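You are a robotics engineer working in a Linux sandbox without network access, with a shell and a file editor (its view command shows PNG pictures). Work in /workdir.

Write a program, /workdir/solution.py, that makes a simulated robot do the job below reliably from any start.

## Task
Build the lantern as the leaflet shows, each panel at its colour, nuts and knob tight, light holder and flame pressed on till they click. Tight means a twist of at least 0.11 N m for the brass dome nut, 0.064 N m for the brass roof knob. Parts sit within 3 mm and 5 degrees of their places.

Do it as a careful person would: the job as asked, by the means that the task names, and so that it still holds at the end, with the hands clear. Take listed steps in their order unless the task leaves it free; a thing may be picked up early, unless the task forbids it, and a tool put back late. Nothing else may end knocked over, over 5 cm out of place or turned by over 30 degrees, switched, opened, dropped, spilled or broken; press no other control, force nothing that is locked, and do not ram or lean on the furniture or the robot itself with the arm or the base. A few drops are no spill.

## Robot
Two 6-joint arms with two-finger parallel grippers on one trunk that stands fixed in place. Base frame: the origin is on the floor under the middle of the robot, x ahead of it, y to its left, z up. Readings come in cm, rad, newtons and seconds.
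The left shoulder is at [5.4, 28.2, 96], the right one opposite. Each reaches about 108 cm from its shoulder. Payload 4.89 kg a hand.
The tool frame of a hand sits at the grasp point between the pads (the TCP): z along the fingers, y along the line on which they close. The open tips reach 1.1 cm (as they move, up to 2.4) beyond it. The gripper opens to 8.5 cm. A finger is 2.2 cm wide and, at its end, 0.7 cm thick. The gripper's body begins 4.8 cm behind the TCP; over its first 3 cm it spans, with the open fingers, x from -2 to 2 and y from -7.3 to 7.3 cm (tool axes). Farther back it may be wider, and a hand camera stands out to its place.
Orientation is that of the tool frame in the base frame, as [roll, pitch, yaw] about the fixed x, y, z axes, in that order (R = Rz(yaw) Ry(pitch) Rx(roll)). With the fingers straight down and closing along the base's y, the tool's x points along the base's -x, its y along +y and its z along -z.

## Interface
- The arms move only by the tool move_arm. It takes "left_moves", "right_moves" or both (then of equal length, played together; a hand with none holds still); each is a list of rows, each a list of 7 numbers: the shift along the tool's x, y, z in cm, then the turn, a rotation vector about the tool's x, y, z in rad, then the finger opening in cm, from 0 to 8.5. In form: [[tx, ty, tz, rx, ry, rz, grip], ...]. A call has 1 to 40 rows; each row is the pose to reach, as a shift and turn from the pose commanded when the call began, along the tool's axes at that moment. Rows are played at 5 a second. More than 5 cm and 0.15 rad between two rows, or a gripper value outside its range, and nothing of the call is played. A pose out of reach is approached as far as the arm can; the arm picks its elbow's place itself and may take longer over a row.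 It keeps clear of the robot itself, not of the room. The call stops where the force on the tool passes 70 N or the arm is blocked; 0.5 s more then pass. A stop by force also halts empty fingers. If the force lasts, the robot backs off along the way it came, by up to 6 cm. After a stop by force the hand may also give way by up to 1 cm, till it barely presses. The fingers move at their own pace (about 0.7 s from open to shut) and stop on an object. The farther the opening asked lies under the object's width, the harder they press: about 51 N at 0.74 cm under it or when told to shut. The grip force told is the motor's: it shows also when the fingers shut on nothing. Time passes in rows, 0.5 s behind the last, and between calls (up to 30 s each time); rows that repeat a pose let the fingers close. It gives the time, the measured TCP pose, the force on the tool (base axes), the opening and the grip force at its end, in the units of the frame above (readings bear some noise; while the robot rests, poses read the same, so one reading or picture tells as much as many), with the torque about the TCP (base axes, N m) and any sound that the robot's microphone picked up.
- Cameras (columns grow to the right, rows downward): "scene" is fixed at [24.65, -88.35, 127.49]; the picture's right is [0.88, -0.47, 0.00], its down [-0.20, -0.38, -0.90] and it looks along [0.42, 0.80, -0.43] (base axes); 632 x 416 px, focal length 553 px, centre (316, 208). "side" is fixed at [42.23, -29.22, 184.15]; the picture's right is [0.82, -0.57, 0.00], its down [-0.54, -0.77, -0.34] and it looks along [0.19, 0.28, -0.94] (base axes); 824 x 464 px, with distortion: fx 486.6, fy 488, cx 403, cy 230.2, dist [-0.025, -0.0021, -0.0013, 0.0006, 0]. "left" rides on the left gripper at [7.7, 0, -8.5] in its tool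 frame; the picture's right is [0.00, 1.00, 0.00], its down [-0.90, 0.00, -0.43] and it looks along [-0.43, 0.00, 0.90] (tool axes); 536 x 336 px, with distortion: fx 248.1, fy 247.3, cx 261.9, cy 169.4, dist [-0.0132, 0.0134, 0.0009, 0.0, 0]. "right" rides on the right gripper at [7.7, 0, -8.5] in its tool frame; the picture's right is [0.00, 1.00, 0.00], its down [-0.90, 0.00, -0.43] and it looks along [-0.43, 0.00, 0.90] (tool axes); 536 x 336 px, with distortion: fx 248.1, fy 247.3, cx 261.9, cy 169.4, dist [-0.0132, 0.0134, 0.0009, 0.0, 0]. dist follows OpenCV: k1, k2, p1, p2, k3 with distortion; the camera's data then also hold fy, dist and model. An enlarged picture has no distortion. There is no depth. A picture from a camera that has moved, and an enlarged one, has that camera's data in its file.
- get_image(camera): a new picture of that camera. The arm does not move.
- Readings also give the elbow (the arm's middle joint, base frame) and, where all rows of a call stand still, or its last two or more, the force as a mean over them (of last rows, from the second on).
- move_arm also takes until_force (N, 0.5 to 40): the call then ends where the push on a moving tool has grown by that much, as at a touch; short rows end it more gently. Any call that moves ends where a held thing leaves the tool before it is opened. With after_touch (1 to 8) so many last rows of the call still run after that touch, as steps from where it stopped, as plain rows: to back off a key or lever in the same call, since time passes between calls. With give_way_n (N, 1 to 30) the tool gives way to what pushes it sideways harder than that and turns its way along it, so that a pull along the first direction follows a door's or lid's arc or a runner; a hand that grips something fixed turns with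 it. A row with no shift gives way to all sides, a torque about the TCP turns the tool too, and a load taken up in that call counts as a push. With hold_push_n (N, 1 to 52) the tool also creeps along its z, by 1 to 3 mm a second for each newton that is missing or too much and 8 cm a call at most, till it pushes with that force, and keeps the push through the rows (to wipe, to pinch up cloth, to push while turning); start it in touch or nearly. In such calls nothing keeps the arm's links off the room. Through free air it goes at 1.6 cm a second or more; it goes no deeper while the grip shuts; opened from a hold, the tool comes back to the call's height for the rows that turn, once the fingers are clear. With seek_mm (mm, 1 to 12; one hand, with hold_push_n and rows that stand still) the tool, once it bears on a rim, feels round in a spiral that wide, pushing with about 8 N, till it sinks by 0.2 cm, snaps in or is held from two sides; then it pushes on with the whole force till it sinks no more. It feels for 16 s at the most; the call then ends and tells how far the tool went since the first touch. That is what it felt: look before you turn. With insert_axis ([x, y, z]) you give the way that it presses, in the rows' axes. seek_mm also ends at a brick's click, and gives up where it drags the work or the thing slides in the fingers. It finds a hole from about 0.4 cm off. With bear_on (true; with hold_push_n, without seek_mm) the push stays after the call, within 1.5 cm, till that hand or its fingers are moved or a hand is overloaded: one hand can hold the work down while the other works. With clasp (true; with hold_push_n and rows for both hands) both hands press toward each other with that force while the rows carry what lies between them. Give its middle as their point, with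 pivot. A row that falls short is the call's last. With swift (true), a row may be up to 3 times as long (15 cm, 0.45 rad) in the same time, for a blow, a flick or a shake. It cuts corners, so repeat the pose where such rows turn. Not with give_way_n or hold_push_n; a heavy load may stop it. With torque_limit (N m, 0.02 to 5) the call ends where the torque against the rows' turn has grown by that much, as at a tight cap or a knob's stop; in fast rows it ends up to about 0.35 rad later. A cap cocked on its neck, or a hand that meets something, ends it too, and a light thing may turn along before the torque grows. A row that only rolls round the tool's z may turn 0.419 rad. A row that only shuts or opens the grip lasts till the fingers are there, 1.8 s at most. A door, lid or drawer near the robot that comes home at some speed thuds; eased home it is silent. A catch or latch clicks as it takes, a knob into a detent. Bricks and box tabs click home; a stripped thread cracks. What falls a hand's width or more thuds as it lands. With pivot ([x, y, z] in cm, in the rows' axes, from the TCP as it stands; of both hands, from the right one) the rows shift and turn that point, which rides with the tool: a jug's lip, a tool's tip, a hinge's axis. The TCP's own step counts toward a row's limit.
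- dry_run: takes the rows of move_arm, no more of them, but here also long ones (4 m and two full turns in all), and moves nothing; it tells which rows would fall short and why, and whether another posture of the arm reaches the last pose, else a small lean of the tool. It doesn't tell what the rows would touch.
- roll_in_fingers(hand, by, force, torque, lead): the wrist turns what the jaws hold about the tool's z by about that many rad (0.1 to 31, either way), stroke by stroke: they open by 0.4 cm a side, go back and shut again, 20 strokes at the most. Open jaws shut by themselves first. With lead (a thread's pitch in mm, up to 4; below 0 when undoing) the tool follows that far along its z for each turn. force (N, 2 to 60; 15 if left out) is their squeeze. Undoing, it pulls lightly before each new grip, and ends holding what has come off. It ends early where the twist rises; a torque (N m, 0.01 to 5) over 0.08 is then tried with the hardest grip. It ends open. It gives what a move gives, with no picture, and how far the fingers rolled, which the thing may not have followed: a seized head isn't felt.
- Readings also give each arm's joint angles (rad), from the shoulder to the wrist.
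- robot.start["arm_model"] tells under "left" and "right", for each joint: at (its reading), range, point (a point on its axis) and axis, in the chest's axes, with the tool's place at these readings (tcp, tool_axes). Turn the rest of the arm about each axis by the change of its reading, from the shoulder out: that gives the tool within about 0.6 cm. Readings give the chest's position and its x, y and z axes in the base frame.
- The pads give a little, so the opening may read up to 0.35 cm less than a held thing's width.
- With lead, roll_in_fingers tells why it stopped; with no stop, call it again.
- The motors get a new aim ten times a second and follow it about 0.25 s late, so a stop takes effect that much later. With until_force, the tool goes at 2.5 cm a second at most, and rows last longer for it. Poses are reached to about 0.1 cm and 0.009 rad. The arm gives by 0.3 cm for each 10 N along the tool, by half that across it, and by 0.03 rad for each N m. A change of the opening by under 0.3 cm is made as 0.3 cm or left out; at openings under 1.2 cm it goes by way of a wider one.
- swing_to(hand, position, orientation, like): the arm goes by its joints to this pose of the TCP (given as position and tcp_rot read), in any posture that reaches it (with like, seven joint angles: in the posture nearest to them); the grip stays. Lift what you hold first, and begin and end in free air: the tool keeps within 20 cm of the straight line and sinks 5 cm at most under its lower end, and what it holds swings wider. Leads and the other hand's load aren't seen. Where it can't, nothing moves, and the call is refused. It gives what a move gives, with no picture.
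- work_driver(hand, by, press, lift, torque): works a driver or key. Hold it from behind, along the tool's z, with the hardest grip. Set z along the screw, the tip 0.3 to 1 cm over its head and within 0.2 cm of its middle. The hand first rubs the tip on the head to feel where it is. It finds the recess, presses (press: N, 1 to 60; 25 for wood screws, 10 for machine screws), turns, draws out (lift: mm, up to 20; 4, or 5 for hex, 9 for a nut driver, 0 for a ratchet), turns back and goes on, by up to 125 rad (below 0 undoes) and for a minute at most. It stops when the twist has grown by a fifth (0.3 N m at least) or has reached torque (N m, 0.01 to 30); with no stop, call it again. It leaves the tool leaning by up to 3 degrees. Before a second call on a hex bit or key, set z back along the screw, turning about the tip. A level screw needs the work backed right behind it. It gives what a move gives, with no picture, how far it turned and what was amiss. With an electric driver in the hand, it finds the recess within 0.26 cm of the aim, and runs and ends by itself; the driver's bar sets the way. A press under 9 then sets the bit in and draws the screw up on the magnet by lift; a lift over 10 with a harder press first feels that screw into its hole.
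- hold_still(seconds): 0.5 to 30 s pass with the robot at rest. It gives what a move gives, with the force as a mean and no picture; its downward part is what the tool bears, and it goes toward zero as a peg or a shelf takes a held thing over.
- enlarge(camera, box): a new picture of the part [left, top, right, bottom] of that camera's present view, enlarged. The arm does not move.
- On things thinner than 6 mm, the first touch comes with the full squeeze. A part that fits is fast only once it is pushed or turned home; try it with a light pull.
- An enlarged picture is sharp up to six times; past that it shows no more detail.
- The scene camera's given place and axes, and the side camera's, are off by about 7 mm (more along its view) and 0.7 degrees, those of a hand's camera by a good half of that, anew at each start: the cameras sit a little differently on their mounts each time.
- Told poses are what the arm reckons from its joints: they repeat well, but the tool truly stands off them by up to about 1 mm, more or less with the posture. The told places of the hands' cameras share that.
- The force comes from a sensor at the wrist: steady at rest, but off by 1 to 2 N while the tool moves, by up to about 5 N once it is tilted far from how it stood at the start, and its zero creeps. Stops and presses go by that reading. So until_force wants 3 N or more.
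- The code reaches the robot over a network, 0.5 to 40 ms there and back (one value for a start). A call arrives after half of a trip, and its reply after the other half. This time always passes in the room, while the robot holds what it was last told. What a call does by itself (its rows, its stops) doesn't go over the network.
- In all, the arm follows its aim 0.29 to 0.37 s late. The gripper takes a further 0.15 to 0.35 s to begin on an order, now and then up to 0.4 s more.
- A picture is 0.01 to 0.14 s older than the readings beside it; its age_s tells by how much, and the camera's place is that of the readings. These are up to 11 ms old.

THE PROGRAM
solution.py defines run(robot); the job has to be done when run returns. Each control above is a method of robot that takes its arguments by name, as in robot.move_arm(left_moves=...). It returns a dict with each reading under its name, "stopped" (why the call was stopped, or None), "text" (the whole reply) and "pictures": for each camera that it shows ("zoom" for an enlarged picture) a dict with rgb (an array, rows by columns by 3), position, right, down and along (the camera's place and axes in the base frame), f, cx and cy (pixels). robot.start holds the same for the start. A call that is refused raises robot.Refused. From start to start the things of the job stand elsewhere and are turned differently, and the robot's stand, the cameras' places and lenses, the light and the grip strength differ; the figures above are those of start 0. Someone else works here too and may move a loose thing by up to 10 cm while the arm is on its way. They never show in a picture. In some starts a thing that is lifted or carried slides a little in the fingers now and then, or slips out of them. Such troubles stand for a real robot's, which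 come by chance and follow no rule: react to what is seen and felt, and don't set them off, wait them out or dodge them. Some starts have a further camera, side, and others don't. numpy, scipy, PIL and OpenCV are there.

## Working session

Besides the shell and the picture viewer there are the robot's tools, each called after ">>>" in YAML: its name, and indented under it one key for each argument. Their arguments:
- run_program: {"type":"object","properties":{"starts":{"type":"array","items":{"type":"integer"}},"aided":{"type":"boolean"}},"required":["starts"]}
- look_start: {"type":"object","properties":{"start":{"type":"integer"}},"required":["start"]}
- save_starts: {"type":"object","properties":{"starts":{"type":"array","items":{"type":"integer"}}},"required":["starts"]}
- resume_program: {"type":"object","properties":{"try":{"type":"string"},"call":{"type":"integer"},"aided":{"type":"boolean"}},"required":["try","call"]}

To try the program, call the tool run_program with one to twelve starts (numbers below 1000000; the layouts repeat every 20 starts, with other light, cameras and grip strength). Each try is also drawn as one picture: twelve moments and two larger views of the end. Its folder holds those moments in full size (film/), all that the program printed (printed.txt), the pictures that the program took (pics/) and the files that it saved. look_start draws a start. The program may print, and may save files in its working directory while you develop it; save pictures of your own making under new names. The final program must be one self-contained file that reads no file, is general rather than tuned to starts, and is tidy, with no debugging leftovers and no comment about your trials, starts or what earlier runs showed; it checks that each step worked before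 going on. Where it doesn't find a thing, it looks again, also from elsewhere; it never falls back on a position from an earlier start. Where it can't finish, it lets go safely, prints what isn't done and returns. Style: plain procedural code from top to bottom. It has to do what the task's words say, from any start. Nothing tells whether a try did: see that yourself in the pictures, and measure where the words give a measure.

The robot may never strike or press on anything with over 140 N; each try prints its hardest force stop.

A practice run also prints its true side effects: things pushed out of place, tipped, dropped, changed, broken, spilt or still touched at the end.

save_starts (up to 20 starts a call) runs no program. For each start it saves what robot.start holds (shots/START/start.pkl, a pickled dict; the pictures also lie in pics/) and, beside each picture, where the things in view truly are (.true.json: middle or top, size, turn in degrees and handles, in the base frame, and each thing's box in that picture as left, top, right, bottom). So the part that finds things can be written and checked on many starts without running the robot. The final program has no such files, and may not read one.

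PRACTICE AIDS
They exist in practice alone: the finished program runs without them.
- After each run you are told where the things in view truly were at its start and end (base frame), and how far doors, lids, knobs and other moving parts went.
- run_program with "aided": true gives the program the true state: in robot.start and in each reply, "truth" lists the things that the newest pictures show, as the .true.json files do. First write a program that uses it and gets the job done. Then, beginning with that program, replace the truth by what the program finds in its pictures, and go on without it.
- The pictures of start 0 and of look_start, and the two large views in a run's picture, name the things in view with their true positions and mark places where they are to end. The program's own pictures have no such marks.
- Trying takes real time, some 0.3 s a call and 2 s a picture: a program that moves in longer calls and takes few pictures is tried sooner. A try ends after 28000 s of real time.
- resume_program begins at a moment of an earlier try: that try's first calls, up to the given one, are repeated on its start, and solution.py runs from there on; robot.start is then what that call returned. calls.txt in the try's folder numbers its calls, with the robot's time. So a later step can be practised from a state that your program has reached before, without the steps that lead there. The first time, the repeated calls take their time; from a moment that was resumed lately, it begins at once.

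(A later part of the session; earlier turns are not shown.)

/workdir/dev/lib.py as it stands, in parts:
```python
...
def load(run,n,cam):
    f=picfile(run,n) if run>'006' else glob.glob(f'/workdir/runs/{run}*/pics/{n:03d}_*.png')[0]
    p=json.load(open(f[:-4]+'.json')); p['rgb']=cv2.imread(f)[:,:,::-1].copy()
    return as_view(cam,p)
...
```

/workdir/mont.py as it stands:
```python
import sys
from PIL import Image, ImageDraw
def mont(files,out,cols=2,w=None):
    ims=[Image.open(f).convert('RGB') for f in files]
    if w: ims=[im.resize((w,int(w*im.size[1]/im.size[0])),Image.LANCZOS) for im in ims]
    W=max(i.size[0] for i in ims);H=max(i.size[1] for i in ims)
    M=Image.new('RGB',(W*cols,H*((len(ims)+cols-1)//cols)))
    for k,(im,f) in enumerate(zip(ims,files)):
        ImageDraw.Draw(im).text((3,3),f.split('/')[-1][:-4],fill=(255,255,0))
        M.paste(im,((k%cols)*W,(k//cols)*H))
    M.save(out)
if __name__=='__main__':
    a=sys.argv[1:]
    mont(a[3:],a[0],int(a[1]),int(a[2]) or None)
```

```bash
cd /workdir && cat dev/m3.py dev/wrap.py lg.py resume.py show.py dev/ed.py dev/lib.py smoke.py
```

```text
NAMES='prep holder near light flame post0 post1 post2 post3 green pink yellow blue square frame nut0 nut1 nut2 nut3 roof knob'.split()
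def job(first,last='knob'):
    for name,(_,step,*a) in list(zip(NAMES,JOB))[NAMES.index(first):NAMES.index(last)+1]:
        try: persist(globals()[step.__name__],*a)
        except Trouble as e:
            print('GAVE UP',name,e); L('GAVE UP',name,e)
            if name not in('flame','light','nut0','nut1','nut2','nut3','green','pink','yellow','blue','square'): break
            try: persist(stand_clear)
            except Trouble: break
        checkpoint(name)
    persist(stand_clear)
def main(robot):
    begin(robot); S.update(built=[], done=[], roof=[], pins=[])
    job('prep')


# ==== dev instrumentation
import pickle, traceback, time, re, base64, zlib
import sys
LAST=[]; LOG=[]; CALLS=[0]; KEEP=[]
np.set_printoptions(suppress=True,linewidth=220,precision=2)
def L(*a): LOG.append('%4d %6.1f '%(CALLS[0],S.get('now',{}).get('time',0))+' '.join(str(x) for x in a))
class Spy:
    def __init__(s,r): s.r=r; s.start=r.start; s.Refused=r.Refused; s.truth={}
    def __getattr__(s,n):
        f=getattr(s.r,n)
        def g(**k):
            CALLS[0]+=1; rep=f(**k)
            if 'truth' in rep: s.last=rep['truth']
            if n not in('enlarge',):
                opt={a:b for a,b in k.items() if not a.endswith('_moves')}
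                h='left' if 'left_moves' in k or k.get('hand')=='left' else 'right'
                if 'time' in rep: S['now']=rep
                extra=[l for l in rep['text'].split('\n') if not re.match(r'(left|right)(_| joints allow)|time|chest|camera|picture',l) and l.strip()]
                if opt or extra or rep.get('stopped'):
                    L('  ',n[:4],h[0],opt,np.array(rep.get(h+'_position',0)),'F',np.array(rep.get(h+'_force',0)).round(1),'w',rep.get(h+'_gripper_width'),'|',re.sub(r' \(\w+ hand\): the force on the tool changed.*?tool got',' TOUCH',' '.join(extra))[:400])
            return rep
        return g
def _overlay(view,model,T):
    im=np.ascontiguousarray(view['rgb'].clip(0,255).astype('u1'))
    hands=[apply(inv(T),c) for c in view.get('fingers',[])]
    for name,pieces,covers in model:
        P,N=outline(view,pieces,covers+hands,T,7)
        for u in to_pixels(view,apply(T,P)): cv2.circle(im,(int(round(u[0]*16)),int(round(u[1]*16))),12,(0,255,255),-1,cv2.LINE_AA,4)
    return im
_fit=fit; NF=[0]
def fit(model,place,spread,views,*a,**k):
    x,share=_fit(model,place,spread,views,*a,**k); NF[0]+=1
    kind=next((n for n,m in MODELS.items() if m[0][1] is model[0][1]),'x')
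    LAST[:]=['#%d %s n%d sh %.2f'%(NF[0],kind,len(views),share)]
    if sys._getframe(1).f_code.co_name not in('measure',): L('  fit',LAST[0],np.round(x,2).tolist())
    cv2.imwrite('f%03d_%s.jpg'%(NF[0],kind),np.hstack([_overlay(v,model,place(x,v))[:330] for v in views[-3:]])[:,:,::-1])
    return x,share
def _pose(T): return '%s yaw %.1f tilt %.1f'%(T[:3,3],np.degrees(bearing(T[:3,0])),np.degrees(np.arccos(np.clip(T[2,2],-1,1))))
def _near(kind,T):
    l=[t for t in getattr(S['robot'],'last',[]) if isinstance(t,dict) and {'light':'tea light'}.get(kind,kind) in t['name']] if 'last' in S['robot'].__dict__ else []
    if not l: return ''
    m=middle(kind,T); t=min(l,key=lambda t:norm(vec(*t['centre'])-m))
    return 'TRUE %s z%s y%s t%s'%(t['centre'][:2],t['foot_top_z'][0],t['yaw'],t.get('tilt',''))
_measure=measure
def measure(kind,*a,**k):
    share,T=_measure(kind,*a,**k); L('  meas',LAST[0],_pose(T),_near(kind,T)); return share,T
_agree=agreement
def agreement(*a):
    r=_agree(*a); LOG[-1]+=' ag %.2f'%r; return r
_detect=detect
def detect(view,kind,*a,**k):
    r=_detect(view,kind,*a,**k)
    if sys._getframe(2).f_code.co_name!='survey' and sys._getframe(1).f_code.co_name!='survey': L('  detect',kind,' '.join('%.2f(%.0f,%.0f)%s'%(s,*middle(kind,T)[:2],'L'*int(T[2,2]<.5)) for s,T in r[:5]))
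    return r
def _traced(n):
    f=globals()[n]
    def g(*a,**k):
        L(n,*[x for x in a if isinstance(x,(str,int))])
        try: r=f(*a,**k)
        except Trouble as e: L('!!',n,e); raise
        if isinstance(r,np.ndarray) and r.shape==(4,4): L('  ->',n,_pose(r))
        elif isinstance(r,(bool,np.bool_,float)): L('  ->',n,round(float(r),2))
        return r
    globals()[n]=g
for _n in list(globals()):
    if _n.startswith('put_') or _n in('calibrate','take','set_down','square_posts','press','free_place','check_hold','find_lantern','hand_over','draw_near','hover','enter','seat','screw_on','locate','is_there','seems_unmoved','back_off','get_bearings'): _traced(_n)
_play=play; RES=[]
def play(hand,poses,**o):
    a=S['aim',hand]; r=_play(hand,poses,**o); n=tcp(hand)
    RES.append('%4d %s n%-2d move %s err mm %s rot mrad %s F %s w %.2f %.0fN %s'%(CALLS[0],hand[0],len(poses),poses[-1][:3,3]-a[:3,3],10*(n[:3,3]-poses[-1][:3,3]),(1000*rotvec(n[:3,:3]@poses[-1][:3,:3].T)).round(),force(hand).round(1),opening(hand),S['now'][hand+'_gripper_force'],o or ''))
    return r
def checkpoint(name):
    L('CHECKPOINT',name)
    pickle.dump({k:v for k,v in S.items() if k not in('robot','now')}|{'calls':CALLS[0]},open('ck_%s.pkl'%name,'wb'))
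def restore(robot,blob):
    S.clear(); S.update(pickle.loads(zlib.decompress(base64.b64decode(blob)))); CALLS[0]=S.pop('calls'); S['robot']=robot; S['now']=robot.start
def run(robot):
    t0=time.time()
    try: main(Spy(robot))
    except Exception as e:
        L(traceback.format_exc()); print('FAILED',traceback.format_exc()[-200:])
    print('calls',CALLS[0],'cpu %.0f'%time.process_time(),'real %.0f'%(time.time()-t0))
    open('res.txt','w').write('\n'.join(RES)+'\n')
    open('log.txt','w').write('\n'.join(LOG)+'\n')
"""lg.py RUN [from to] [pattern]: condensed log"""
import sys,glob,re
for d in sorted(glob.glob('/workdir/runs/'+sys.argv[1]+'*'),key=lambda d:int(d.split('start')[-1])):
    if '_' in sys.argv[1] and not d.endswith(sys.argv[1]): continue
    try: L=open(d+'/log.txt').read().split('\n')
    except: continue
    if len(sys.argv)>3:
        for l in L:
            m=re.match(r' *(\d+) +[\d.]+ ',l)
            if m and int(sys.argv[2])<=int(m[1])<=int(sys.argv[3]) and (re.search(sys.argv[4],l) if len(sys.argv)>4 else not re.search(r' fit #|check_hold (right|left)$| (hover|sight|enter|seat|seems_unmoved|press|find_lantern)$| is_there \w+$',l)):
                l=re.sub(r' +',' ',l).replace("{'until_force': ",'{u').replace('stopped in row ','s').replace('[ ','[').replace(' ]',']')
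                print(l[:230])
    else:
        ck=[l for l in L if 'CHECKPOINT' in l]
        print(d.split('/')[-1],'last:',re.sub(' +',' ',ck[-1]) if ck else None)
        seen=set()
        for l in L:
            if '!!' in l or 'Error' in l or 'GAVE' in l:
                k=(l.split()[0],l.split('!!')[-1].split(' ',2)[-1])
                if k not in seen: seen.add(k); print('    ',re.sub(' +',' ',l)[:150])
"""resume.py RUN_startK checkpoint 'python code' -> builds solution.py that restores the checkpoint; prints the call number"""
import sys,glob,zlib,base64,pickle,subprocess
d=glob.glob('/workdir/runs/'+sys.argv[1]+'*')[0]
raw=open(f'{d}/ck_{sys.argv[2]}.pkl','rb').read(); S=pickle.loads(raw)
for h in('left','right'):
    v=S['lens',h]; S['lens',h]={k:(x[:,:,:1].astype('u1')*0 if k=='rgb' else x) for k,x in v.items()}
blob=base64.b64encode(zlib.compress(pickle.dumps(S))).decode()
open('/tmp/resume_main.py','w').write(open('/workdir/dev/m3.py').read()+"\n\ndef main(robot):\n    restore(robot,'%s')\n"%blob+''.join('    '+l+'\n' for l in sys.argv[3].split('\n')))
subprocess.run(['/workdir/build.sh','/tmp/resume_main.py']); print('try',d.split('/')[-1],'call',S['calls'])
"""show.py run fit# ... : overlays of these fits -> /tmp/a.png"""
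import sys,glob,cv2,numpy as np,os
exec(open('/workdir/dev/picmap.py').read())
d=glob.glob('/workdir/runs/'+sys.argv[1]+'*')[0]; T=[]
for a in sys.argv[2:]:
    if a[0]=='p': f=picfile(sys.argv[1],int(a[1:]))
    else: f=glob.glob(d+'/f%03d_*.jpg'%int(a))[0]
    im=cv2.imread(f)
    for k in range(max(1,im.shape[1]//530)):
        t=np.zeros((330,536,3),'u1'); c=im[:330,k*(im.shape[1]//max(1,im.shape[1]//530)):][:,:536]; t[:c.shape[0],:c.shape[1]]=c
        cv2.putText(t,os.path.basename(f)[:-4],(3,16),0,.55,(0,255,255),1); T.append(t)
C=min(3,len(T)); T+=[T[0]*0]*(-len(T)%C)
M=np.vstack([np.hstack(T[i:i+C]) for i in range(0,len(T),C)]); s=float(os.environ.get('Z',.8))
cv2.imwrite('/tmp/a.png',cv2.resize(M,None,fx=s,fy=s,interpolation=cv2.INTER_AREA))
def sub(f,a,b,n=1):
    p='/workdir/'+(f if '/' in f else 'src/%s.py'%f); s=open(p).read()
    assert s.count(a)>=1,('missing',f,a[:70])
    assert n==0 or s.count(a)==n,('count',s.count(a),a[:70])
    open(p,'w').write(s.replace(a,b))
def redo(f,start,end,b):
    p='/workdir/'+(f if '/' in f else 'src/%s.py'%f); s=open(p).read()
    i=s.index(start); j=s.index(end,i+1) if end else len(s)
    open(p,'w').write(s[:i]+b+s[j:])
import json,glob,os,pickle,sys
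from scipy.optimize import least_squares
for _f in os.environ.get('PARTS','core motion vision parts detect').split():
    exec(open(f'/workdir/src/{_f}.py').read())
np.set_printoptions(suppress=True,linewidth=180,precision=3)
for c in ('left','right','scene','side'): S['fix',c]=np.eye(4); S['grey',c]=np.float32([4.9,-.04,.01])
exec(open('/workdir/dev/picmap.py').read())
def load(run,n,cam):
    f=picfile(run,n) if run>'006' else glob.glob(f'/workdir/runs/{run}*/pics/{n:03d}_*.png')[0]
    p=json.load(open(f[:-4]+'.json')); p['rgb']=cv2.imread(f)[:,:,::-1].copy()
    return as_view(cam,p)
def draw(view,model,T,up=1):
    im=np.ascontiguousarray(cv2.resize(view['rgb'],None,fx=up,fy=up,interpolation=cv2.INTER_CUBIC).clip(0,255).astype('u1'))
    hands=[apply(inv(T),c) for c in view.get('fingers',[])]
    for name,pieces,covers in model:
        P,N=outline(view,pieces,covers+hands,T)
        for u in (to_pixels(view,apply(T,P))+.5)*up-.5:
            cv2.circle(im,(int(round(u[0]*16)),int(round(u[1]*16))),10,(0,255,255),-1,cv2.LINE_AA,4)
    return im
def sheet(ims,out='/tmp/a.png',cols=3):
    H=max(i.shape[0] for i in ims);W=max(i.shape[1] for i in ims)
    M=np.zeros((H*((len(ims)+cols-1)//cols),W*cols,3),'u1')
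    for k,i in enumerate(ims): M[k//cols*H:k//cols*H+i.shape[0],k%cols*W:k%cols*W+i.shape[1]]=i
    cv2.imwrite(out,M[:,:,::-1])
def geofit(build,g0,views,place,gs,reaches=(.25,.15,.1,.06,.05)):
    """joint fit of geometry and pose: build(g)->model, place(g,view)->T"""
    g=np.array(g0,float); g0=g.copy()
    for reach in reaches:
        obs=[]
        for v in views:
            T=place(g,v)
            for k,(name,pieces,covers) in enumerate(build(g)):
                P,N=outline(v,pieces,covers,T)
                if len(P)<3: continue
                q=apply(T,P);uv=to_pixels(v,q);sc=v['f']/np.median(q[:,2])
                o,s=edge_offsets(v,name,uv,N,max(3,reach*sc)); m=s>0.04
                obs.append((v,k,(uv+N*o[:,None])[m],sc))
        def res(g):
            M=build(g); out=[]
            for v,k,e,sc in obs:
                T=place(g,v); d=[]
                for p in M[k][1]:
                    uv=to_pixels(v,apply(T,p)); pg=uv[hull(uv)]; ed=np.roll(pg,-1,0)-pg
                    n=np.c_[ed[:,1],-ed[:,0]]/(np.linalg.norm(ed,axis=1)[:,None]+1e-9)
                    d.append((e@n.T-(pg*n).sum(1)).max(1))
                out.append(np.min(d,0)/sc/0.02)
            return np.concatenate(out+[(g-g0)/gs])
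        r=least_squares(res,g,loss='cauchy',f_scale=max(.5,reach/.1),diff_step=None,max_nfev=15); g=r.x
    print('inl',np.mean(np.abs(r.fun)<1.25).round(2),'med',(np.median(np.abs(r.fun))*.2).round(3),'mm')
    return g
def views(run,s):
    V=pickle.load(open(glob.glob(f'/workdir/runs/{run}_start{s}/views.pkl')[0],'rb'))
    for k,l in V.items():
        if k!='truth':
            for v in l: v['rgb']=v['rgb'].astype('f4')
    if 'survey' in V: S['grey','right']=table_grey(V['survey']); S['grey','left']=table_grey(V['lsurvey'])
    return V
def true(V,n,k=None):
    l=[frame([*t['centre'][:2],t['foot_top_z'][0]],rz(np.radians(t['yaw']+90))) for t in V['truth'] if n in t['name']]
    return l if k is None else l[k]
def ck(run,name='prep'):
    S.update(pickle.load(open(glob.glob(f'/workdir/runs/{run}*/ck_{name}.pkl')[0],'rb')))
def lv(run,n,cam='right',w=8.5):
    v=load(run,n,cam); v['tool']=v['told']@inv(S['mount',cam])
    v['fingers']=[apply(inv(eye(v))@v['tool'],p) for p in finger_shapes(w)]; return v
def crop(im,c,r,out=400):
    return cv2.warpAffine(im,np.array([[out/2/r,0,out/2-c[0]*out/2/r],[0,out/2/r,out/2-c[1]*out/2/r]]),(out,out),flags=cv2.INTER_CUBIC)
"""runs solution.py on a mock robot to catch plain programming errors; smoke.py [trouble rate] [seeds]"""
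import sys,os,pickle,random,inspect,numpy as np,io,contextlib
from scipy.spatial.transform import Rotation
rate=float(sys.argv[1]) if len(sys.argv)>1 else 0; seeds=int(sys.argv[2]) if len(sys.argv)>2 else 1
src=open('/workdir/solution.py').read(); os.makedirs('/tmp/smoke',exist_ok=True); os.chdir('/tmp/smoke')
hit=set()
def tracer(fr,ev,arg):
    if fr.f_code.co_filename!='solution.py' or fr.f_code.co_name in FAST: return None
    def loc(fr,ev,arg):
        hit.add(fr.f_lineno); return loc
    return loc
FAST={'vec','norm','unit','wrap','rot','rotvec','rz','frame','inv','apply','bearing','level','posture','<genexpr>','<lambda>','reachable','hand_room','down','middle','corners_of','pieces_of','tips_at','tip_reach','sample','raised','shifted'}
def callers(): 
    f=sys._getframe(); out=[]
    while f: out.append(f); f=f.f_back
    return out
for seed in range(seeds):
    rnd=random.Random(seed); G={}; exec(compile(src,'solution.py','exec'),G); S=G['S']
    frame,apply,rz,vec=G['frame'],G['apply'],G['rz'],G['vec']
    start=pickle.load(open('/workdir/shots/0/start.pkl','rb')); B=vec(74+8*(seed%2),-12,74)
    class Fake:
        class Refused(Exception): pass
        def __init__(s):
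            s.start=start; s.T={h:frame(start[h+'_position'],Rotation.from_euler('xyz',start[h+'_tcp_rot']).as_matrix()) for h in('left','right')}
            s.w={'left':8.5,'right':8.5}; s.hold={'left':0,'right':0}; s.t=0
        def rep(s,stopped=None,text=''):
            s.t+=1; r={'time':s.t,'stopped':stopped,'text':text,'pictures':{}}
            for h,T in s.T.items():
                r.update({h+'_position':list(T[:3,3]),h+'_tcp_rot':list(Rotation.from_matrix(T[:3,:3]).as_euler('xyz')),h+'_gripper_width':s.w[h],h+'_force':[0,0,0],h+'_gripper_force':0,h+'_wrist_torque':[0,0,0]})
            return r
        def move_arm(s,**k):
            stop=None; fs=callers(); names=[f.f_code.co_name for f in fs]
            for h in('left','right'):
                rows=k.get(h+'_moves')
                if not rows: continue
                assert 1<=len(rows)<=40 and all(type(x) is float for r in rows for x in r),rows
                prev=np.zeros(7)
                for r in np.array(rows):
                    assert np.linalg.norm(r[:3]-prev[:3])<=5 and (Rotation.from_rotvec(r[3:6]).inv()*Rotation.from_rotvec(prev[3:6])).magnitude()<=.1501 and 0<=r[6]<=8.5,(r,prev); prev=r
                r=np.array(rows[-1])
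                if 'until_force' in k and 'lower' in names:
                    up=fs[names.index('lower')+1]; n=up.f_code.co_name
                    if n in('set_down','press') or n=='seat' and 'twist' in up.f_locals or rnd.random()<rate*3:
                        stop='touch'; r[:3]*=max(0,1-.6/max(np.linalg.norm(r[:3]),.6))
                s.T[h]=s.T[h]@frame(r[:3],G['rot'](r[3:6]))
                if 'close_on' in names and fs[names.index('close_on')].f_locals['hand']==h: s.hold[h]=G['GRIPS'][fs[names.index('close_on')].f_locals['kind']][0]
                if r[6]>s.hold[h]+.1: s.hold[h]=0
                if s.hold[h] and S['held',h] and rnd.random()<rate: s.hold[h]=0; stop='the held thing left the tool'
                s.w[h]=max(r[6],s.hold[h])
            return s.rep(stop,'heard: snap' if k.get('hold_push_n',0)>20 else '')
        def roll_in_fingers(s,**k):
            s.hold['right']=0; s.w['right']=2.6
            return s.rep(None if rnd.random()<.4 else 'the twist at the wrist rose to the torque asked for')
        def hold_still(s,**k): return s.rep()
        def enlarge(s,camera,box):
            assert 0<=box[0]<box[2]<=536 and 0<=box[1]<box[3]<=336,box
            r=s.rep(); E=s.T[camera]@S['mount',camera]
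            r['pictures']['zoom']=dict(rgb=np.full((84,134,3),120,'u1'),position=E[:3,3],right=E[:3,0],down=E[:3,1],along=E[:3,2],f=62,cx=67,cy=42); return r
    def fit(model,place,spread,views,reaches=None,x=None):
        for v in views:
            T=place(np.zeros(len(spread)),v); G['outline'](v,model[0][1],model[0][2],T)
        return np.zeros(len(spread)),(.9 if rnd.random()>rate else .1)
    AT={'base':(0,0),'holder':(-6,-16),'light':(-5,-25),'flame':(0,-32),'post':(-10,25),'frame':(7,-21),'roof':(7,-36),'nut':(-11,-21),'knob':(-6,-40),'green':(-12,41),'pink':(-5,41),'yellow':(2,41),'blue':(8,41)}
    def detect(view,kind,centre,radius):
        p=B+(*AT[kind],0 if kind=='base' else .6)
        if kind=='post' and rnd.random()<.4: p=p+(0,12,0)
        return [(.8,G['rests_at'](kind,p)[0])] if rnd.random()>rate else []
    def match(view,kind,rests,half): return [(.8,rests[0])]
    def agreement(kind,T,views):
        fs=callers(); want=next(f for f in fs if f.f_code.co_name=='examine').f_locals['kind']
        return .7*(kind==want)+rnd.random()*.1+.07*(T[2,2]>.5)*(1 if kind in('flame','knob','nut') else 3)
    for n,f in dict(fit=fit,detect=detect,match=match,agreement=agreement).items():
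        G[{'fit':'_fit','detect':'_detect','agreement':'_agree'}.get(n,n) if '_fit' in G else n]=f
    if '_fit' in G: G['cv2'].imwrite=lambda *a:0
    sys.settrace(tracer)
    try: G['run'](Fake())
    finally: sys.settrace(None)
    if '_fit' in G and 'Traceback' in open('log.txt').read(): print(open('log.txt').read()[-900:])
L=src.split('\n'); a=next(i for i,l in enumerate(L) if 'getting about' in l); b=next((i for i,l in enumerate(L) if 'dev instrumentation' in l),len(L))
import dis,types
lines=set()
def walk(c):
    if c.co_name not in FAST and c.co_name!='<module>': lines.update(l for _,_,l in c.co_lines() if l and l!=c.co_firstlineno)
    if c.co_name not in FAST:
        for k in c.co_consts:
            if isinstance(k,types.CodeType): walk(k)
walk(compile(src,'solution.py','exec'))
for i in sorted(lines-hit):
    if a<i<=b and 'raise Trouble' not in L[i-1]: print('not run',i,L[i-1].strip()[:90])
```

```bash
cd /workdir && python3 lg.py 015 | cut -c1-130
```

```text
015_start0 last:  872 2017.5 CHECKPOINT nut3
      547 900.4 !! put_panel the post on the lantern is not to be seen
      761 1532.8 !! take the nut is no longer where it was seen
      889 2044.5 !! take the roof slipped out of the fingers
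      918 2089.2 !! take the fingers did not close on the roof
      947 2133.7 !! take the fingers did not close on the roof
      976 2177.8 !! take the fingers did not close on the roof
     1005 2222.2 !! take the fingers did not close on the roof
     1034 2266.5 !! take the fingers did not close on the roof
     1034 2266.5 GAVE UP roof the fingers did not close on the roof
015_start1 last:  312 538.8 CHECKPOINT post1
      69 124.8 !! press the load slipped out of the fingers
      200 351.4 !! put_flame the flame does not click home
      323 561.5 !! take the post lies where the hand cannot take it
      342 596.5 !! take the post lies where the hand cannot take it
      361 631.2 !! take the post lies where the hand cannot take it
      380 665.9 !! take the post lies where the hand cannot take it
      399 700.5 !! take the post lies where the hand cannot take it
      418 735.5 !! take the post lies where the hand cannot take it
      418 735.5 GAVE UP post2 the post lies where the hand cannot take it
015_start2 last:  357 606.1 CHECKPOINT post2
      70 117.4 !! press the load slipped out of the fingers
      102 171.9 !! take the light is no longer where it was seen
      213 357.7 !! put_flame the flame does not click home
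      404 681.4 !! check_hold the post does not sit in the fingers as it should
      416 701.0 !! put_post the rod on the lantern is not to be seen
      438 746.9 !! put_post the rod on the lantern is not to be seen
      458 783.0 !! put_post the rod on the lantern is not to be seen
      478 819.9 !! put_post the rod on the lantern is not to be seen
      498 855.5 !! put_post the rod on the lantern is not to be seen
      498 855.5 GAVE UP post3 the rod on the lantern is not to be seen
      500 856.6 !! check_hold the post does not sit in the fingers as it should
      516 883.7 !! check_hold the post does not sit in the fingers as it should
      524 895.1 !! check_hold the post does not sit in the fingers as it should
      532 904.8 !! check_hold the post does not sit in the fingers as it should
      540 914.4 !! check_hold the post does not sit in the fingers as it should
      548 924.2 !! check_hold the post does not sit in the fingers as it should
015_start3 last: 2008 3799.2 CHECKPOINT knob
      235 346.2 !! enter the flame does not go in
      336 469.8 !! enter the flame does not go in
      629 951.3 !! put_panel the green panel does not sit at its place
      666 1005.5 !! locate the green is not to be found
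      702 1057.3 !! locate the green is not to be found
      738 1108.7 !! locate the green is not to be found
      774 1160.0 !! locate the green is not to be found
      810 1211.4 !! locate the green is not to be found
      810 1211.4 GAVE UP green the green is not to be found
      893 1354.8 !! hand_over the yellow slipped out of the fingers
     1005 1533.9 !! locate the yellow is not to be found
     1109 1697.0 !! locate the yellow is not to be found
     1217 1865.9 !! locate the yellow is not to be found
     1317 2022.3 !! locate the yellow is not to be found
     1417 2178.1 !! locate the yellow is not to be found
     1417 2178.1 GAVE UP yellow the yellow is not to be found
     1586 2415.8 !! take the frame slipped out of the fingers
     1622 2463.7 !! take the frame slipped out of the fingers
     1899 3480.0 !! set_down the knob slipped out of the fingers
     1933 3533.1 !! free_place the knob slipped out of the fingers
015_start6 last: 1082 2528.3 CHECKPOINT knob
      75 131.9 !! press the load slipped out of the fingers
     1027 2380.3 !! screw_on the knob does not go tight
     1055 2466.1 !! locate the base is not to be found
015_start11 last: 1504 3024.8 CHECKPOINT roof
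      71 121.2 !! press the load slipped out of the fingers
      147 242.8 !! take the flame slipped out of the fingers
      612 1026.1 !! enter the yellow does not go in
      675 1126.9 !! hand_over the blue slipped out of the fingers
      775 1288.5 !! locate the blue is not to be found
      871 1443.3 !! locate the blue is not to be found
      967 1598.0 !! locate the blue is not to be found
     1071 1765.2 !! locate the blue is not to be found
     1167 1918.2 !! locate the blue is not to be found
     1167 1918.2 GAVE UP blue the blue is not to be found
     1223 1982.9 !! put_frame the rod on the lantern is not to be seen
     1340 2309.3 !! hover the lantern has been moved
     1553 3108.3 !! hover the lantern has been moved
     1582 3277.8 !! screw_on the knob does not go tight
     1610 3340.3 !! locate the base is not to be found
     1684 3471.6 !! screw_on the knob is not to be found
     1753 3589.5 !! screw_on the knob is not to be found
     1822 3707.3 !! screw_on the knob is not to be found
     1822 3707.3 GAVE UP knob the knob is not to be found
015_start13 last: 1384 2816.4 CHECKPOINT knob
      164 246.9 !! take something is in the way of the fingers at the flame
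      207 315.5 !! take the fingers did not close on the flame
      754 1180.5 !! enter the yellow does not go in
     1072 1600.6 !! enter the frame does not go in
015_start19 last:  355 585.7 CHECKPOINT post1
      77 129.6 !! press the load slipped out of the fingers
      298 488.6 !! free_place the post slipped out of the fingers
      411 681.2 !! seat the post slipped out of the fingers
      493 807.1 !! seat the post does not go down to its place
      506 827.3 !! put_post the rod on the lantern is not to be seen
      518 844.8 !! put_post the rod on the lantern is not to be seen
      530 862.4 !! put_post the rod on the lantern is not to be seen
      542 879.9 !! put_post the rod on the lantern is not to be seen
      542 879.9 GAVE UP post2 the rod on the lantern is not to be seen
```

```bash
cd /workdir && grep -n "left the tool" runs/015*/log.txt | cut -c1-330 | sed 's/  */ /g'
```

```text
runs/015_start0/log.txt:702: 889 2044.5 move r {} [ 80.98 -48.36 82.88] F [ 0.7 -0.8 -0.2] w 0.0 | stopped in row 2 (right hand): the held thing left the tool; the commanded pose is now the measured one
runs/015_start1/log.txt:54: 69 124.8 move r {} [ 86.3 -17.22 79.55] F [-1.6 -0.3 3.8] w 3.49 | stopped in row 2 (right hand): the held thing left the tool; the commanded pose is now the measured one
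runs/015_start11/log.txt:49: 71 121.2 move r {} [71.95 -8.66 79.52] F [0.6 0. 0.6] w 3.49 | stopped in row 2 (right hand): the held thing left the tool; the commanded pose is now the measured one
runs/015_start11/log.txt:109: 147 242.8 move r {} [ 56.47 -44.76 80.75] F [-0.4 -0.2 -0.8] w 0.0 | stopped in row 2 (right hand): the held thing left the tool; the commanded pose is now the measured one
runs/015_start11/log.txt:492: 675 1126.9 move l {} [61.79 11.65 98.53] F [-0.8 0.9 -0.8] w 0.0 | heard: thud stopped in row 9 (left hand): the held thing left the tool; the commanded pose is now the measured one
runs/015_start19/log.txt:49: 77 129.6 move r {} [ 86.27 -13.07 79.54] F [0.8 1. 3.2] w 3.2 | stopped in row 2 (right hand): the held thing left the tool; the commanded pose is now the measured one
runs/015_start19/log.txt:219: 298 488.6 move l {} [ 74.27 -4.37 105.61] F [0.4 0.6 0.3] w 0.0 | heard: thud stopped in row 7 (left hand): the held thing left the tool; the commanded pose is now the measured one
runs/015_start19/log.txt:302: 411 681.2 move r {'until_force': 8.0} [75.2 -7.79 93.58] F [-0.1 -0.3 0.5] w 0.0 | stopped in row 16 (right hand): the held thing left the tool; the commanded pose is now the measured one
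runs/015_start2/log.txt:55: 70 117.4 move r {} [ 76.21 -16.08 79.53] F [-1.1 -0.6 3.8] w 3.24 | stopped in row 2 (right hand): the held thing left the tool; the commanded pose is now the measured one
runs/015_start3/log.txt:628: 893 1354.8 move l {} [59.11 -4.1 98.49] F [-1.1 -1.7 1.1] w 0.0 | heard: thud stopped in row 9 (left hand): the held thing left the tool; the commanded pose is now the measured one
runs/015_start3/log.txt:902:1586 2415.8 move r {} [ 76.37 -47.65 80.73] F [ 2.2 -1.3 -1.4] w 0.0 | stopped in row 2 (right hand): the held thing left the tool; the commanded pose is now the measured one
runs/015_start3/log.txt:922:1622 2463.7 move r {} [ 76.39 -47.8 80.87] F [ 2.5 -1.8 -1.7] w 0.0 | stopped in row 2 (right hand): the held thing left the tool; the commanded pose is now the measured one
runs/015_start3/log.txt:1188:1899 3480.0 move r {} [ 63.47 -51.08 96.81] F [ 3.3 -1.7 0.9] w 0.0 | heard: thud stopped in row 22 (right hand): the held thing left the tool; the commanded pose is now the measured one
runs/015_start3/log.txt:1222:1933 3533.1 move r {} [ 65.89 -50.89 96.74] F [ 2.6 -1.4 -0.7] w 0.0 | heard: thud stopped in row 6 (right hand): the held thing left the tool; the commanded pose is now the measured one
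runs/015_start6/log.txt:51: 75 131.9 move r {} [ 81.14 -12.3 79.54] F [-1. 0.9 5.7] w 3.29 | stopped in row 2 (right hand): the held thing left the tool; the commanded pose is now the measured one
```

```bash
cd /workdir && for a in "3 884 894" "11 666 676" "3 1580 1587" "3 1616 1623" "11 143 148" "0 884 890" "19 292 299" "19 406 412" "3 1893 1900" "3 1928 1934"; do set -- $a; echo "== $a"; awk -v a=$2 -v b=$3 '$1>=a && $1<=b' runs/015_start$1/res.txt | sed 's/  */ /g; s/err mm.*rot mrad \[[^]]*\]//' | cut -c1-120; done
```

```text
== 3 884 894
 885 l n21 move [0.39 4.11 0. ]  F [-1.4 -2. 0.8] w 1.91 0N 
 886 l n2 move [ 0. 0. -3.98]  F [-1.4 -2.3 0.9] w 1.91 0N 
 888 l n2 move [0.03 0.05 0. ]  F [-1.1 -2.2 0.9] w 1.91 0N 
 889 l n22 move [ 0. 0. -7.48]  F [-0.9 -2.2 1.3] w 1.91 0N {'until_force': 3.0}
 890 l n3 move [0. 0. 0.]  F [-1.7 -2.1 1.2] w 0.29 38N 
 891 l n2 move [0. 0. 3.]  F [-0.9 -2.1 0.8] w 0.29 37N 
 892 l n5 move [ 0. 0. 13.5]  F [-1.2 -2.4 0.4] w 0.29 38N 
 894 r n3 move [0. 0. 0.]  F [ 0.4 -1.8 -1.2] w 8.53 0N 
== 11 666 676
 666 l n20 move [-0.16 3.83 0. ]  F [-1.4 0. -0.7] w 1.84 0N 
 667 l n2 move [ 0. 0. -3.82]  F [-1. 0.7 -0.6] w 1.84 0N 
 669 l n2 move [-0.27 0.21 0. ]  F [-0.9 0.5 -0.6] w 1.84 0N 
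 670 l n2 move [0.06 0.02 0. ]  F [-1.1 0.9 -0.6] w 1.84 0N 
 671 l n22 move [ 0. 0. -7.53]  F [-1.1 0.9 -0.3] w 1.84 0N {'until_force': 3.0}
 672 l n3 move [0. 0. 0.]  F [-1.6 0.8 -0.3] w 0.29 33N 
 673 l n2 move [0. 0. 3.]  F [-1.1 0.5 -1.4] w 0.29 33N 
 674 l n5 move [ 0. 0. 13.29]  F [-0.9 0.7 -1.6] w 0.29 32N 
 676 r n3 move [0. 0. 0.]  F [ 0.4 0.5 -0.1] w 8.53 0N 
== 3 1580 1587
1581 r n3 move [ 0.19 -4.91 0. ]  F [ 1.9 -1.3 -1.4] w 5.18 0N 
1582 r n5 move [ 0. 0. -13.41]  F [ 2.3 -1.6 -1.4] w 5.18 0N 
1584 r n7 move [ 0. 0. -2.32]  F [ 2.1 -1.5 -1. ] w 5.18 0N {'until_force': 3.0}
1585 r n3 move [0. 0. 0.]  F [ 1.8 -1.5 -1.2] w 3.82 42N 
1587 r n3 move [0. 0. 0.]  F [ 2.3 -1.7 -0.8] w 1.19 0N 
== 3 1616 1623
1616 r n3 move [ 0.2 -5.32 0. ]  F [ 2. -1.5 -1. ] w 5.26 0N 
1617 r n5 move [ 0. 0. -12.76]  F [ 1.8 -1.6 -1.5] w 5.26 0N 
1619 r n2 move [-0.01 0.08 0. ]  F [ 2.3 -1.9 -0.9] w 5.26 0N 
1620 r n8 move [ 0. 0. -2.77]  F [ 2. -1.9 -1.1] w 5.26 0N {'until_force': 3.0}
1621 r n3 move [0. 0. 0.]  F [ 1.6 -1.9 -1.1] w 3.82 42N 
1623 r n3 move [0. 0. 0.]  F [ 2.3 -1.8 -1.3] w 1.19 0N 
== 11 143 148
 144 r n12 move [ 0. 0. -2.36]  F [-0.5 0.1 0.2] w 2.63 0N {'until_force': 3.0}
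 145 r n2 move [0. 0. 0.08]  F [-0.7 0.2 -0.3] w 2.66 0N 
 146 r n3 move [0. 0. 0.]  F [-0.6 0.3 -0.3] w 1.22 38N 
 148 r n3 move [0. 0. 0.]  F [-0.5 0.1 -0.9] w 1.19 0N 
== 0 884 890
 884 r n2 move [-0.2 0.53 0. ]  F [ 0.5 -1.1 0.1] w 3.77 0N 
 885 r n4 move [ 0. 0. -11.72]  F [ 0.6 -0.7 0.6] w 3.77 0N 
 887 r n8 move [ 0. 0. -2.74]  F [ 0.5 -0.7 0.9] w 3.77 0N {'until_force': 3.0}
 888 r n3 move [0. 0. 0.]  F [ 0.1 -0.5 0.8] w 2.39 51N 
 890 r n3 move [0. 0. 0.]  F [ 0.6 -0.8 -0.3] w 1.20 0N 
== 19 292 299
 292 l n2 move [0.1 0.01 0. ]  F [0.4 0.3 0.9] w 3.76 0N 
 293 l n11 move [ 0. 0. -3.76]  F [ 0.3 -0.1 1. ] w 3.76 0N {'until_force': 3.0}
 294 l n3 move [0. 0. 0.]  F [ 0.3 -0.4 0.9] w 2.20 46N 
 295 l n2 move [0. 0. 3.]  F [ 0.3 -0.1 -0.5] w 2.20 46N 
 297 l n5 move [ 0. 0. 13.39]  F [ 0.1 0. -0.5] w 2.20 46N 
 299 r n3 move [0. 0. 0.]  F [-0.1 -0.4 0.6] w 8.52 0N 
== 19 406 412
 406 r n2 move [ 0.04 -0.01 -0.51]  F [ 0. -0.8 0.8] w 2.20 46N 
 407 r n2 move [ 0. 0. -0.5]  F [-0.5 -0.1 0.2] w 2.20 45N {'until_force': 4.0}
 408 r n2 move [-0.11 -0.01 0. ]  F [-0.2 -0.1 0.5] w 2.20 46N 
 409 r n2 move [-0. 0.05 0. ]  F [ 0.1 -0.3 0.2] w 2.20 46N 
 410 r n11 move [ 0. 0. -1.2]  F [-0.2 -0.5 -0.2] w 2.20 46N {'until_force': 3.0}
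 412 r n3 move [0. 0. 0.]  F [-0.1 -0.2 0.6] w 1.20 0N 
== 3 1893 1900
1893 r n3 move [0. 0. 0.]  F [ 2.2 -1.7 0.8] w 2.23 43N 
1894 r n2 move [0. 0. 3.]  F [ 2.6 -1.3 -2.1] w 2.23 44N 
1896 r n6 move [ 0. 0. 16.57]  F [ 2.6 -1.2 -1.9] w 2.23 42N 
1897 r n13 move [-5.84 6.53 9.31]  F [ 3. -1.4 -1.9] w 2.23 43N 
1900 r n3 move [0. 0. 0.]  F [ 3.3 -1.4 0.6] w 1.19 0N 
== 3 1928 1934
1928 r n17 move [ 0. 0. -3.28]  F [ 3. -1.2 -0.1] w 3.60 0N {'until_force': 3.0}
1929 r n2 move [0. 0. 0.08]  F [ 3.2 -1.2 -0.3] w 3.56 0N 
1930 r n3 move [0. 0. 0.]  F [ 2.5 -1.8 -0.7] w 2.27 43N 
1931 r n2 move [0. 0. 3.]  F [ 2.7 -1.7 -1.9] w 2.27 43N 
1934 r n3 move [0. 0. 0.]  F [ 2.5 -1.7 -1.2] w 1.19 0N 
```

```bash
cd /workdir && ls runs/015_start3 | grep -v "^f[0-9]" | head -50; ls runs/015_start3/film | head -20; ls runs | tr '\n' ' '; cat runs/015_start3/printed.txt | tail -5
```

```text
calls.txt
ck_blue.pkl
ck_flame.pkl
ck_frame.pkl
ck_green.pkl
ck_holder.pkl
ck_knob.pkl
ck_light.pkl
ck_near.pkl
ck_nut0.pkl
ck_nut1.pkl
ck_nut2.pkl
ck_nut3.pkl
ck_pink.pkl
ck_post0.pkl
ck_post1.pkl
ck_post2.pkl
ck_post3.pkl
ck_prep.pkl
ck_roof.pkl
ck_square.pkl
ck_yellow.pkl
film
film.png
log.txt
pics
printed.txt
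res.txt
solution.py
00_0s.png
01_85s.png
02_179s.png
03_346s.png
04_661s.png
05_911s.png
06_1250s.png
07_1717s.png
08_2349s.png
09_2775s.png
10_3328s.png
11_3804s.png
002_start0 003_start0 004_start0 005_start0 006_start0 006_start1 006_start11 006_start13 006_start17 006_start6 007_start0 008_start0 009_start0 010_start0 011_start0 011_start3 011_start5 012_start5 013_start0 013_start1 013_start11 013_start19 013_start2 013_start6 014_start0 014_start1 014_start11 014_start13 014_start19 014_start2 014_start3 014_start4 014_start5 014_start6 015_start0 015_start1 015_start11 015_start13 015_start19 015_start2 015_start3 015_start6 GAVE UP green the green is not to be found
GAVE UP yellow the yellow is not to be found
calls 2010 cpu 144 real 5517
```

```bash
cd /workdir && python3 mont.py /tmp/a.png 2 800 runs/015_start3/film/07_*.png runs/015_start11/film/07_*.png runs/015_start19/film/11_*.png runs/015_start2/film/11_*.png; python3 - <<'E'
import json
t=json.load(open('/workdir/shots/0/pics/'+[f for f in __import__('os').listdir('/workdir/shots/0/pics') if 'side' in f and 'true' in f][0]))
for x in (t if isinstance(t,list) else t.get('things',t)): print({k:v for k,v in x.items() if k not in('box','picture_box')})
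E
```

```text
{'name': 'lantern base', 'centre': [74.2, -12.2, 81.9], 'size': [14.0, 14.0, 15.7], 'yaw': -93.0, 'tilt': 0, 'foot_top_z': [74.0, 89.7]}
{'name': 'grooved corner post', 'centre': [64.6, 19.3, 80.6], 'size': [2.2, 2.2, 12.0], 'yaw': -84.0, 'tilt': 0, 'foot_top_z': [74.6, 86.6]}
{'name': 'yellow sun panel', 'centre': [75.8, 30.4, 80.5], 'size': [8.6, 0.3, 11.9], 'yaw': -84.0, 'tilt': 1, 'foot_top_z': [74.6, 86.5]}
{'name': 'grooved corner post', 'centre': [65.2, 12.3, 80.6], 'size': [2.2, 2.2, 12.0], 'yaw': 6.0, 'tilt': 0, 'foot_top_z': [74.6, 86.6]}
{'name': 'green leaf panel', 'centre': [62.2, 29.1, 80.5], 'size': [8.6, 0.3, 11.9], 'yaw': -84.0, 'tilt': 1, 'foot_top_z': [74.6, 86.5]}
{'name': 'grooved corner post', 'centre': [73.5, 20.1, 80.6], 'size': [2.2, 2.2, 12.0], 'yaw': 96.0, 'tilt': 0, 'foot_top_z': [74.6, 86.6]}
{'name': 'blue wave panel', 'centre': [82.5, 31.1, 80.5], 'size': [8.6, 0.3, 11.9], 'yaw': -84.0, 'tilt': 1, 'foot_top_z': [74.6, 86.5]}
{'name': 'grooved corner post', 'centre': [74.2, 13.2, 80.6], 'size': [2.2, 2.2, 12.0], 'yaw': -84.0, 'tilt': 0, 'foot_top_z': [74.6, 86.6]}
{'name': 'pink heart panel', 'centre': [69.0, 29.7, 80.5], 'size': [8.6, 0.3, 11.9], 'yaw': -84.0, 'tilt': 1, 'foot_top_z': [74.6, 86.5]}
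{'name': 'battery tea light', 'centre': [69.5, -37.5, 76.1], 'size': [3.8, 3.8, 3.1], 'yaw': -92.0, 'tilt': 0, 'foot_top_z': [74.6, 77.7]}
{'name': 'lantern top frame', 'centre': [81.4, -33.8, 76.1], 'size': [14.0, 14.0, 1.0], 'yaw': -92.0, 'tilt': 0, 'foot_top_z': [75.6, 76.6]}
{'name': 'lantern roof', 'centre': [81.0, -48.3, 77.0], 'size': [7.4, 7.4, 4.9], 'yaw': -92.0, 'tilt': 0, 'foot_top_z': [74.6, 79.5]}
{'name': 'brass dome nut', 'centre': [61.2, -21.6, 74.9], 'size': [1.8, 1.7, 1.8], 'yaw': -169.0, 'tilt': 90, 'foot_top_z': [73.6, 76.1]}
{'name': 'brass dome nut', 'centre': [62.9, -33.3, 75.5], 'size': [1.8, 1.7, 1.8], 'yaw': -92.0, 'tilt': 0, 'foot_top_z': [74.6, 76.4]}
{'name': 'brass dome nut', 'centre': [62.7, -38.3, 75.5], 'size': [1.8, 1.7, 1.8], 'yaw': -92.0, 'tilt': 0, 'foot_top_z': [74.6, 76.4]}
{'name': 'brass dome nut', 'centre': [67.7, -43.1, 75.5], 'size': [1.8, 1.7, 1.8], 'yaw': -150.0, 'tilt': 0, 'foot_top_z': [74.6, 76.4]}
```

View /tmp/a.png

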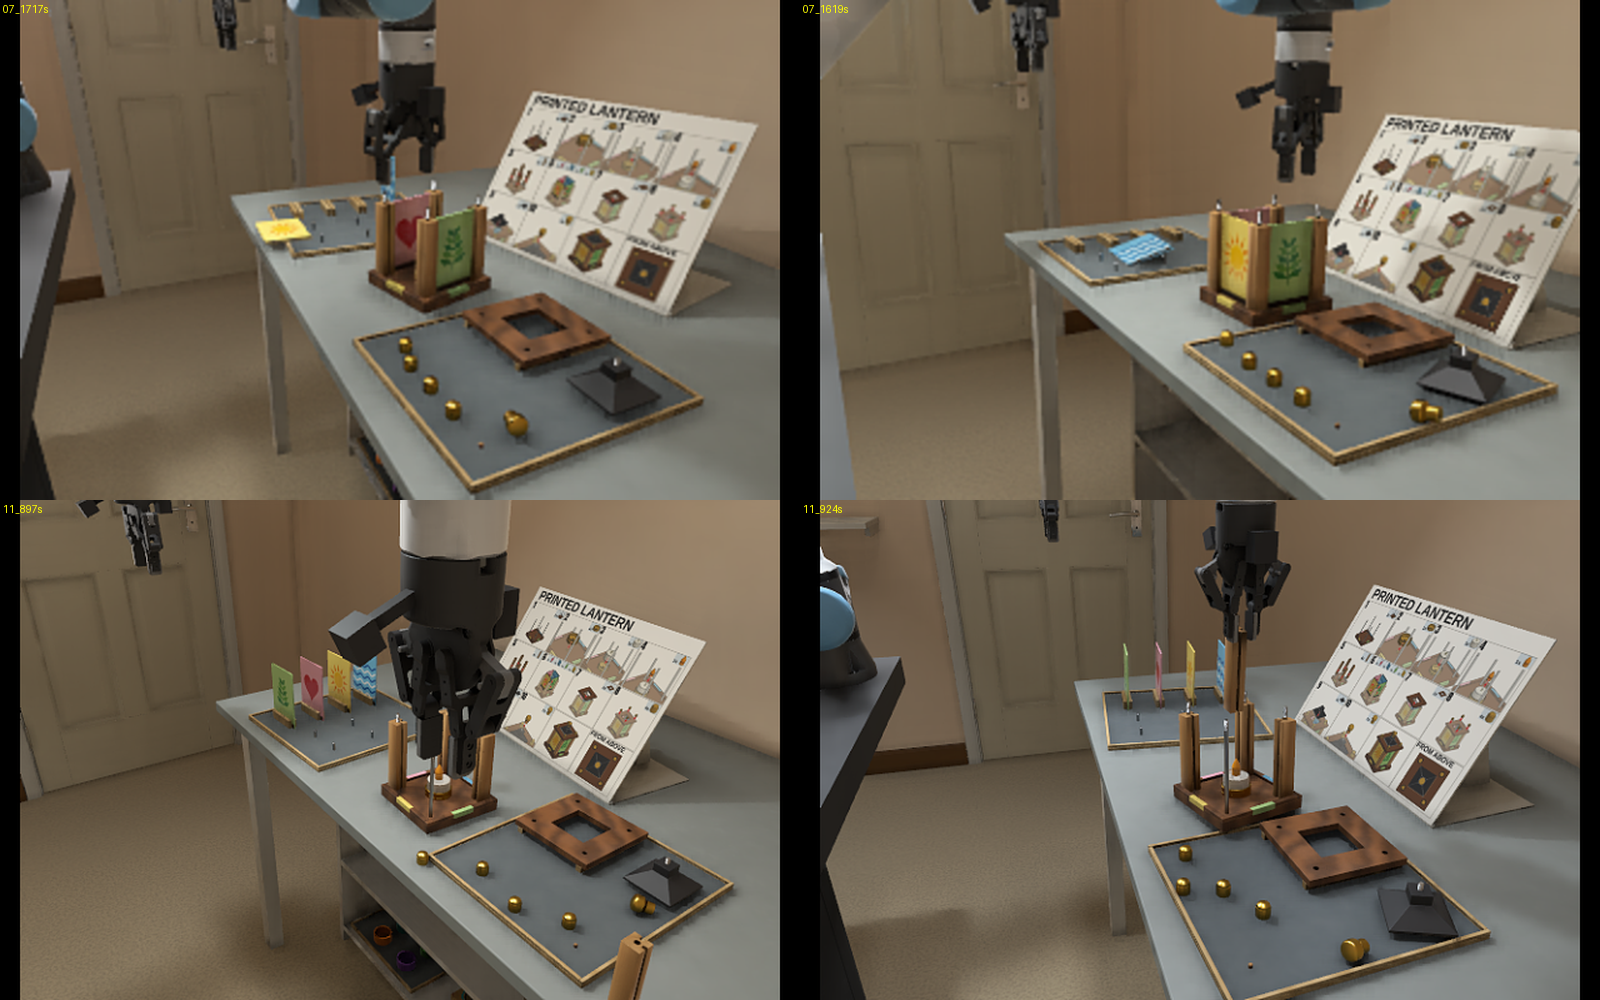

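```bash
cd /workdir && python3 lg.py 015_start19 296 345 | cut -c1-150 | head -40; echo; python3 lg.py 015_start19 400 506 'seat|!!|is_there|TOUCH|set_down|take|meas.*post' | cut -c1-150 | head -50
```

```text
 296 484.9 -> check_hold [0.01 0.03 11.36] yaw -179.8 tilt 179.7
 296 484.9 free_place left post
 298 488.6 move l {} [74.27 -4.37 105.61] F [0.4 0.6 0.3] w 0.0 | heard: thud s7 (left hand): the held thing left the tool; the commanded pose is now 
 298 488.6 !! free_place the post slipped out of the fingers
 298 488.6 !! set_down the post slipped out of the fingers
 298 488.6 !! put_post the post slipped out of the fingers
 298 488.6 back_off
 306 504.2 meas #73 base n2 sh 0.82 [79.94 -12.98 74.06] yaw -3.3 tilt 0.1 TRUE [80.0, -13.0] z74.0 y-93.0 t0
 306 504.2 -> find_lantern 0.15
 306 504.2 put_post
 311 511.7 meas #74 post n2 sh 0.18 [84.71 -18.32 75.82] yaw 169.8 tilt 0.0 TRUE [85.3, -8.3] z75.8 y177.0 t0
 311 511.7 -> is_there 0.0
 316 518.9 meas #75 rod n2 sh 0.57 [84.74 -18.34 89.9] yaw -3.3 tilt 0.0 
 322 525.7 detect post 0.51(75,3) 0.48(84,13) 0.43(82,19) 0.36(75,-12) 0.35(82,-6)
 326 536.9 meas #76 post n2 sh 0.84 [74.4 3.4 74.15] yaw -89.5 tilt 0.2 TRUE [74.4, 3.4] z74.0 y-89.0 t0 ag 0.66
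 326 536.9 take right post
 329 540.1 meas #77 post n1 sh 0.89 [74.4 3.38 74.04] yaw 0.3 tilt 0.0 TRUE [74.4, 3.4] z74.0 y-89.0 t0
 329 540.1 meas #78 post n4 sh 0.82 [74.41 3.39 73.98] yaw 0.6 tilt 0.1 TRUE [74.4, 3.4] z74.0 y-89.0 t0
 331 544.3 move r {u3.0} [74.4 3.34 85.3] F [-0.3 -0.1 1.1] w 3.76 | 
 334 547.0 -> check_hold [-0.08 0.03 11.31] yaw -179.8 tilt 179.8
 338 554.8 meas #80 base n1 sh 0.78 [79.99 -12.96 74.1] yaw -3.3 tilt 0.1 TRUE [80.0, -13.0] z74.0 y-93.0 t0
 338 554.8 -> seems_unmoved 1.0
 339 554.8 -> check_hold [-0.07 0.03 11.3] yaw -179.8 tilt 179.8
 341 557.0 move r {u4.0} [84.78 -18.25 101.59] F [-0.3 -0.7 0.2] w 2.2 | 
 341 557.0 -> hover [84.82 -18.35 101.6] yaw -3.0 tilt 179.8
 345 562.9 move r {u3.0} [84.74 -18.31 100.37] F [-1.4 0.2 0.2] w 2.2 | 

 410 677.8 seat
 411 681.2 !! seat the post slipped out of the fingers
 411 681.2 !! put_post the post slipped out of the fingers
 419 694.6 is_there post
 424 702.0 meas #96 post n2 sh 0.53 [75.24 -7.72 76.18] yaw 2.9 tilt 0.1 TRUE [75.3, -7.8] z76.3 y-87.0 t0
 424 702.0 -> is_there 0.0
 442 740.2 meas #98 post n2 sh 0.84 [83.49 13.06 74.65] yaw 3.0 tilt 0.1 TRUE [83.6, 13.0] z74.6 y-87.0 t0 ag 0.75
 442 740.2 take left post
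 445 742.5 meas #99 post n1 sh 0.97 [83.45 13.05 74.71] yaw 2.5 tilt 0.2 TRUE [83.6, 13.0] z74.6 y-87.0 t0
 445 742.5 meas #100 post n4 sh 0.83 [83.47 13.07 74.68] yaw 2.4 tilt 0.3 TRUE [83.6, 13.0] z74.6 y-87.0 t0
 453 753.6 set_down left
 461 763.5 move l {u3.0} [70.27 -1.11 85.47] F [0. 0.7 2.] w 2.2 | s13 TOUCH
 463 766.2 -> set_down [70.28 -1.08 74.09] yaw -0.4 tilt 0.2
 469 777.5 meas #103 post n2 sh 0.85 [70.39 -1.1 74.07] yaw -89.9 tilt 0.1 TRUE [70.4, -1.1] z74.0 y-90.0 t0 ag 0.66
 469 777.5 take right post
 472 780.6 meas #104 post n1 sh 0.89 [70.42 -1.1 73.97] yaw -0.3 tilt 0.1 TRUE [70.4, -1.1] z74.0 y-90.0 t0
 472 780.6 meas #105 post n4 sh 0.87 [70.42 -1.1 73.96] yaw -0.3 tilt 0.1 TRUE [70.4, -1.1] z74.0 y-90.0 t0
 484 795.9 seat
 485 797.4 move r {u8.0} [75.22 -7.76 99.67] F [0.2 -0.4 1.2] w 2.2 | s5 TOUCH
 487 799.8 move r {u5.0} [75.22 -7.76 99.66] F [-0.2 0.1 0.6] w 2.2 | s5 TOUCH
 489 802.3 move r {u5.0} [75.29 -7.79 99.67] F [-0.5 -0.5 1.3] w 2.2 | s4 TOUCH
 491 804.7 move r {u5.0} [75.27 -7.84 99.66] F [-0.7 0.1 0.5] w 2.2 | s4 TOUCH
 493 807.1 move r {u5.0} [75.29 -7.85 99.66] F [-1.1 -0.2 0.5] w 2.2 | s4 TOUCH
 493 807.1 !! seat the post does not go down to its place
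 493 807.1 !! put_post the post does not go down to its place
 501 819.8 is_there post
 501 819.8 -> is_there 0.0
 506 827.3 !! put_post the rod on the lantern is not to be seen
```

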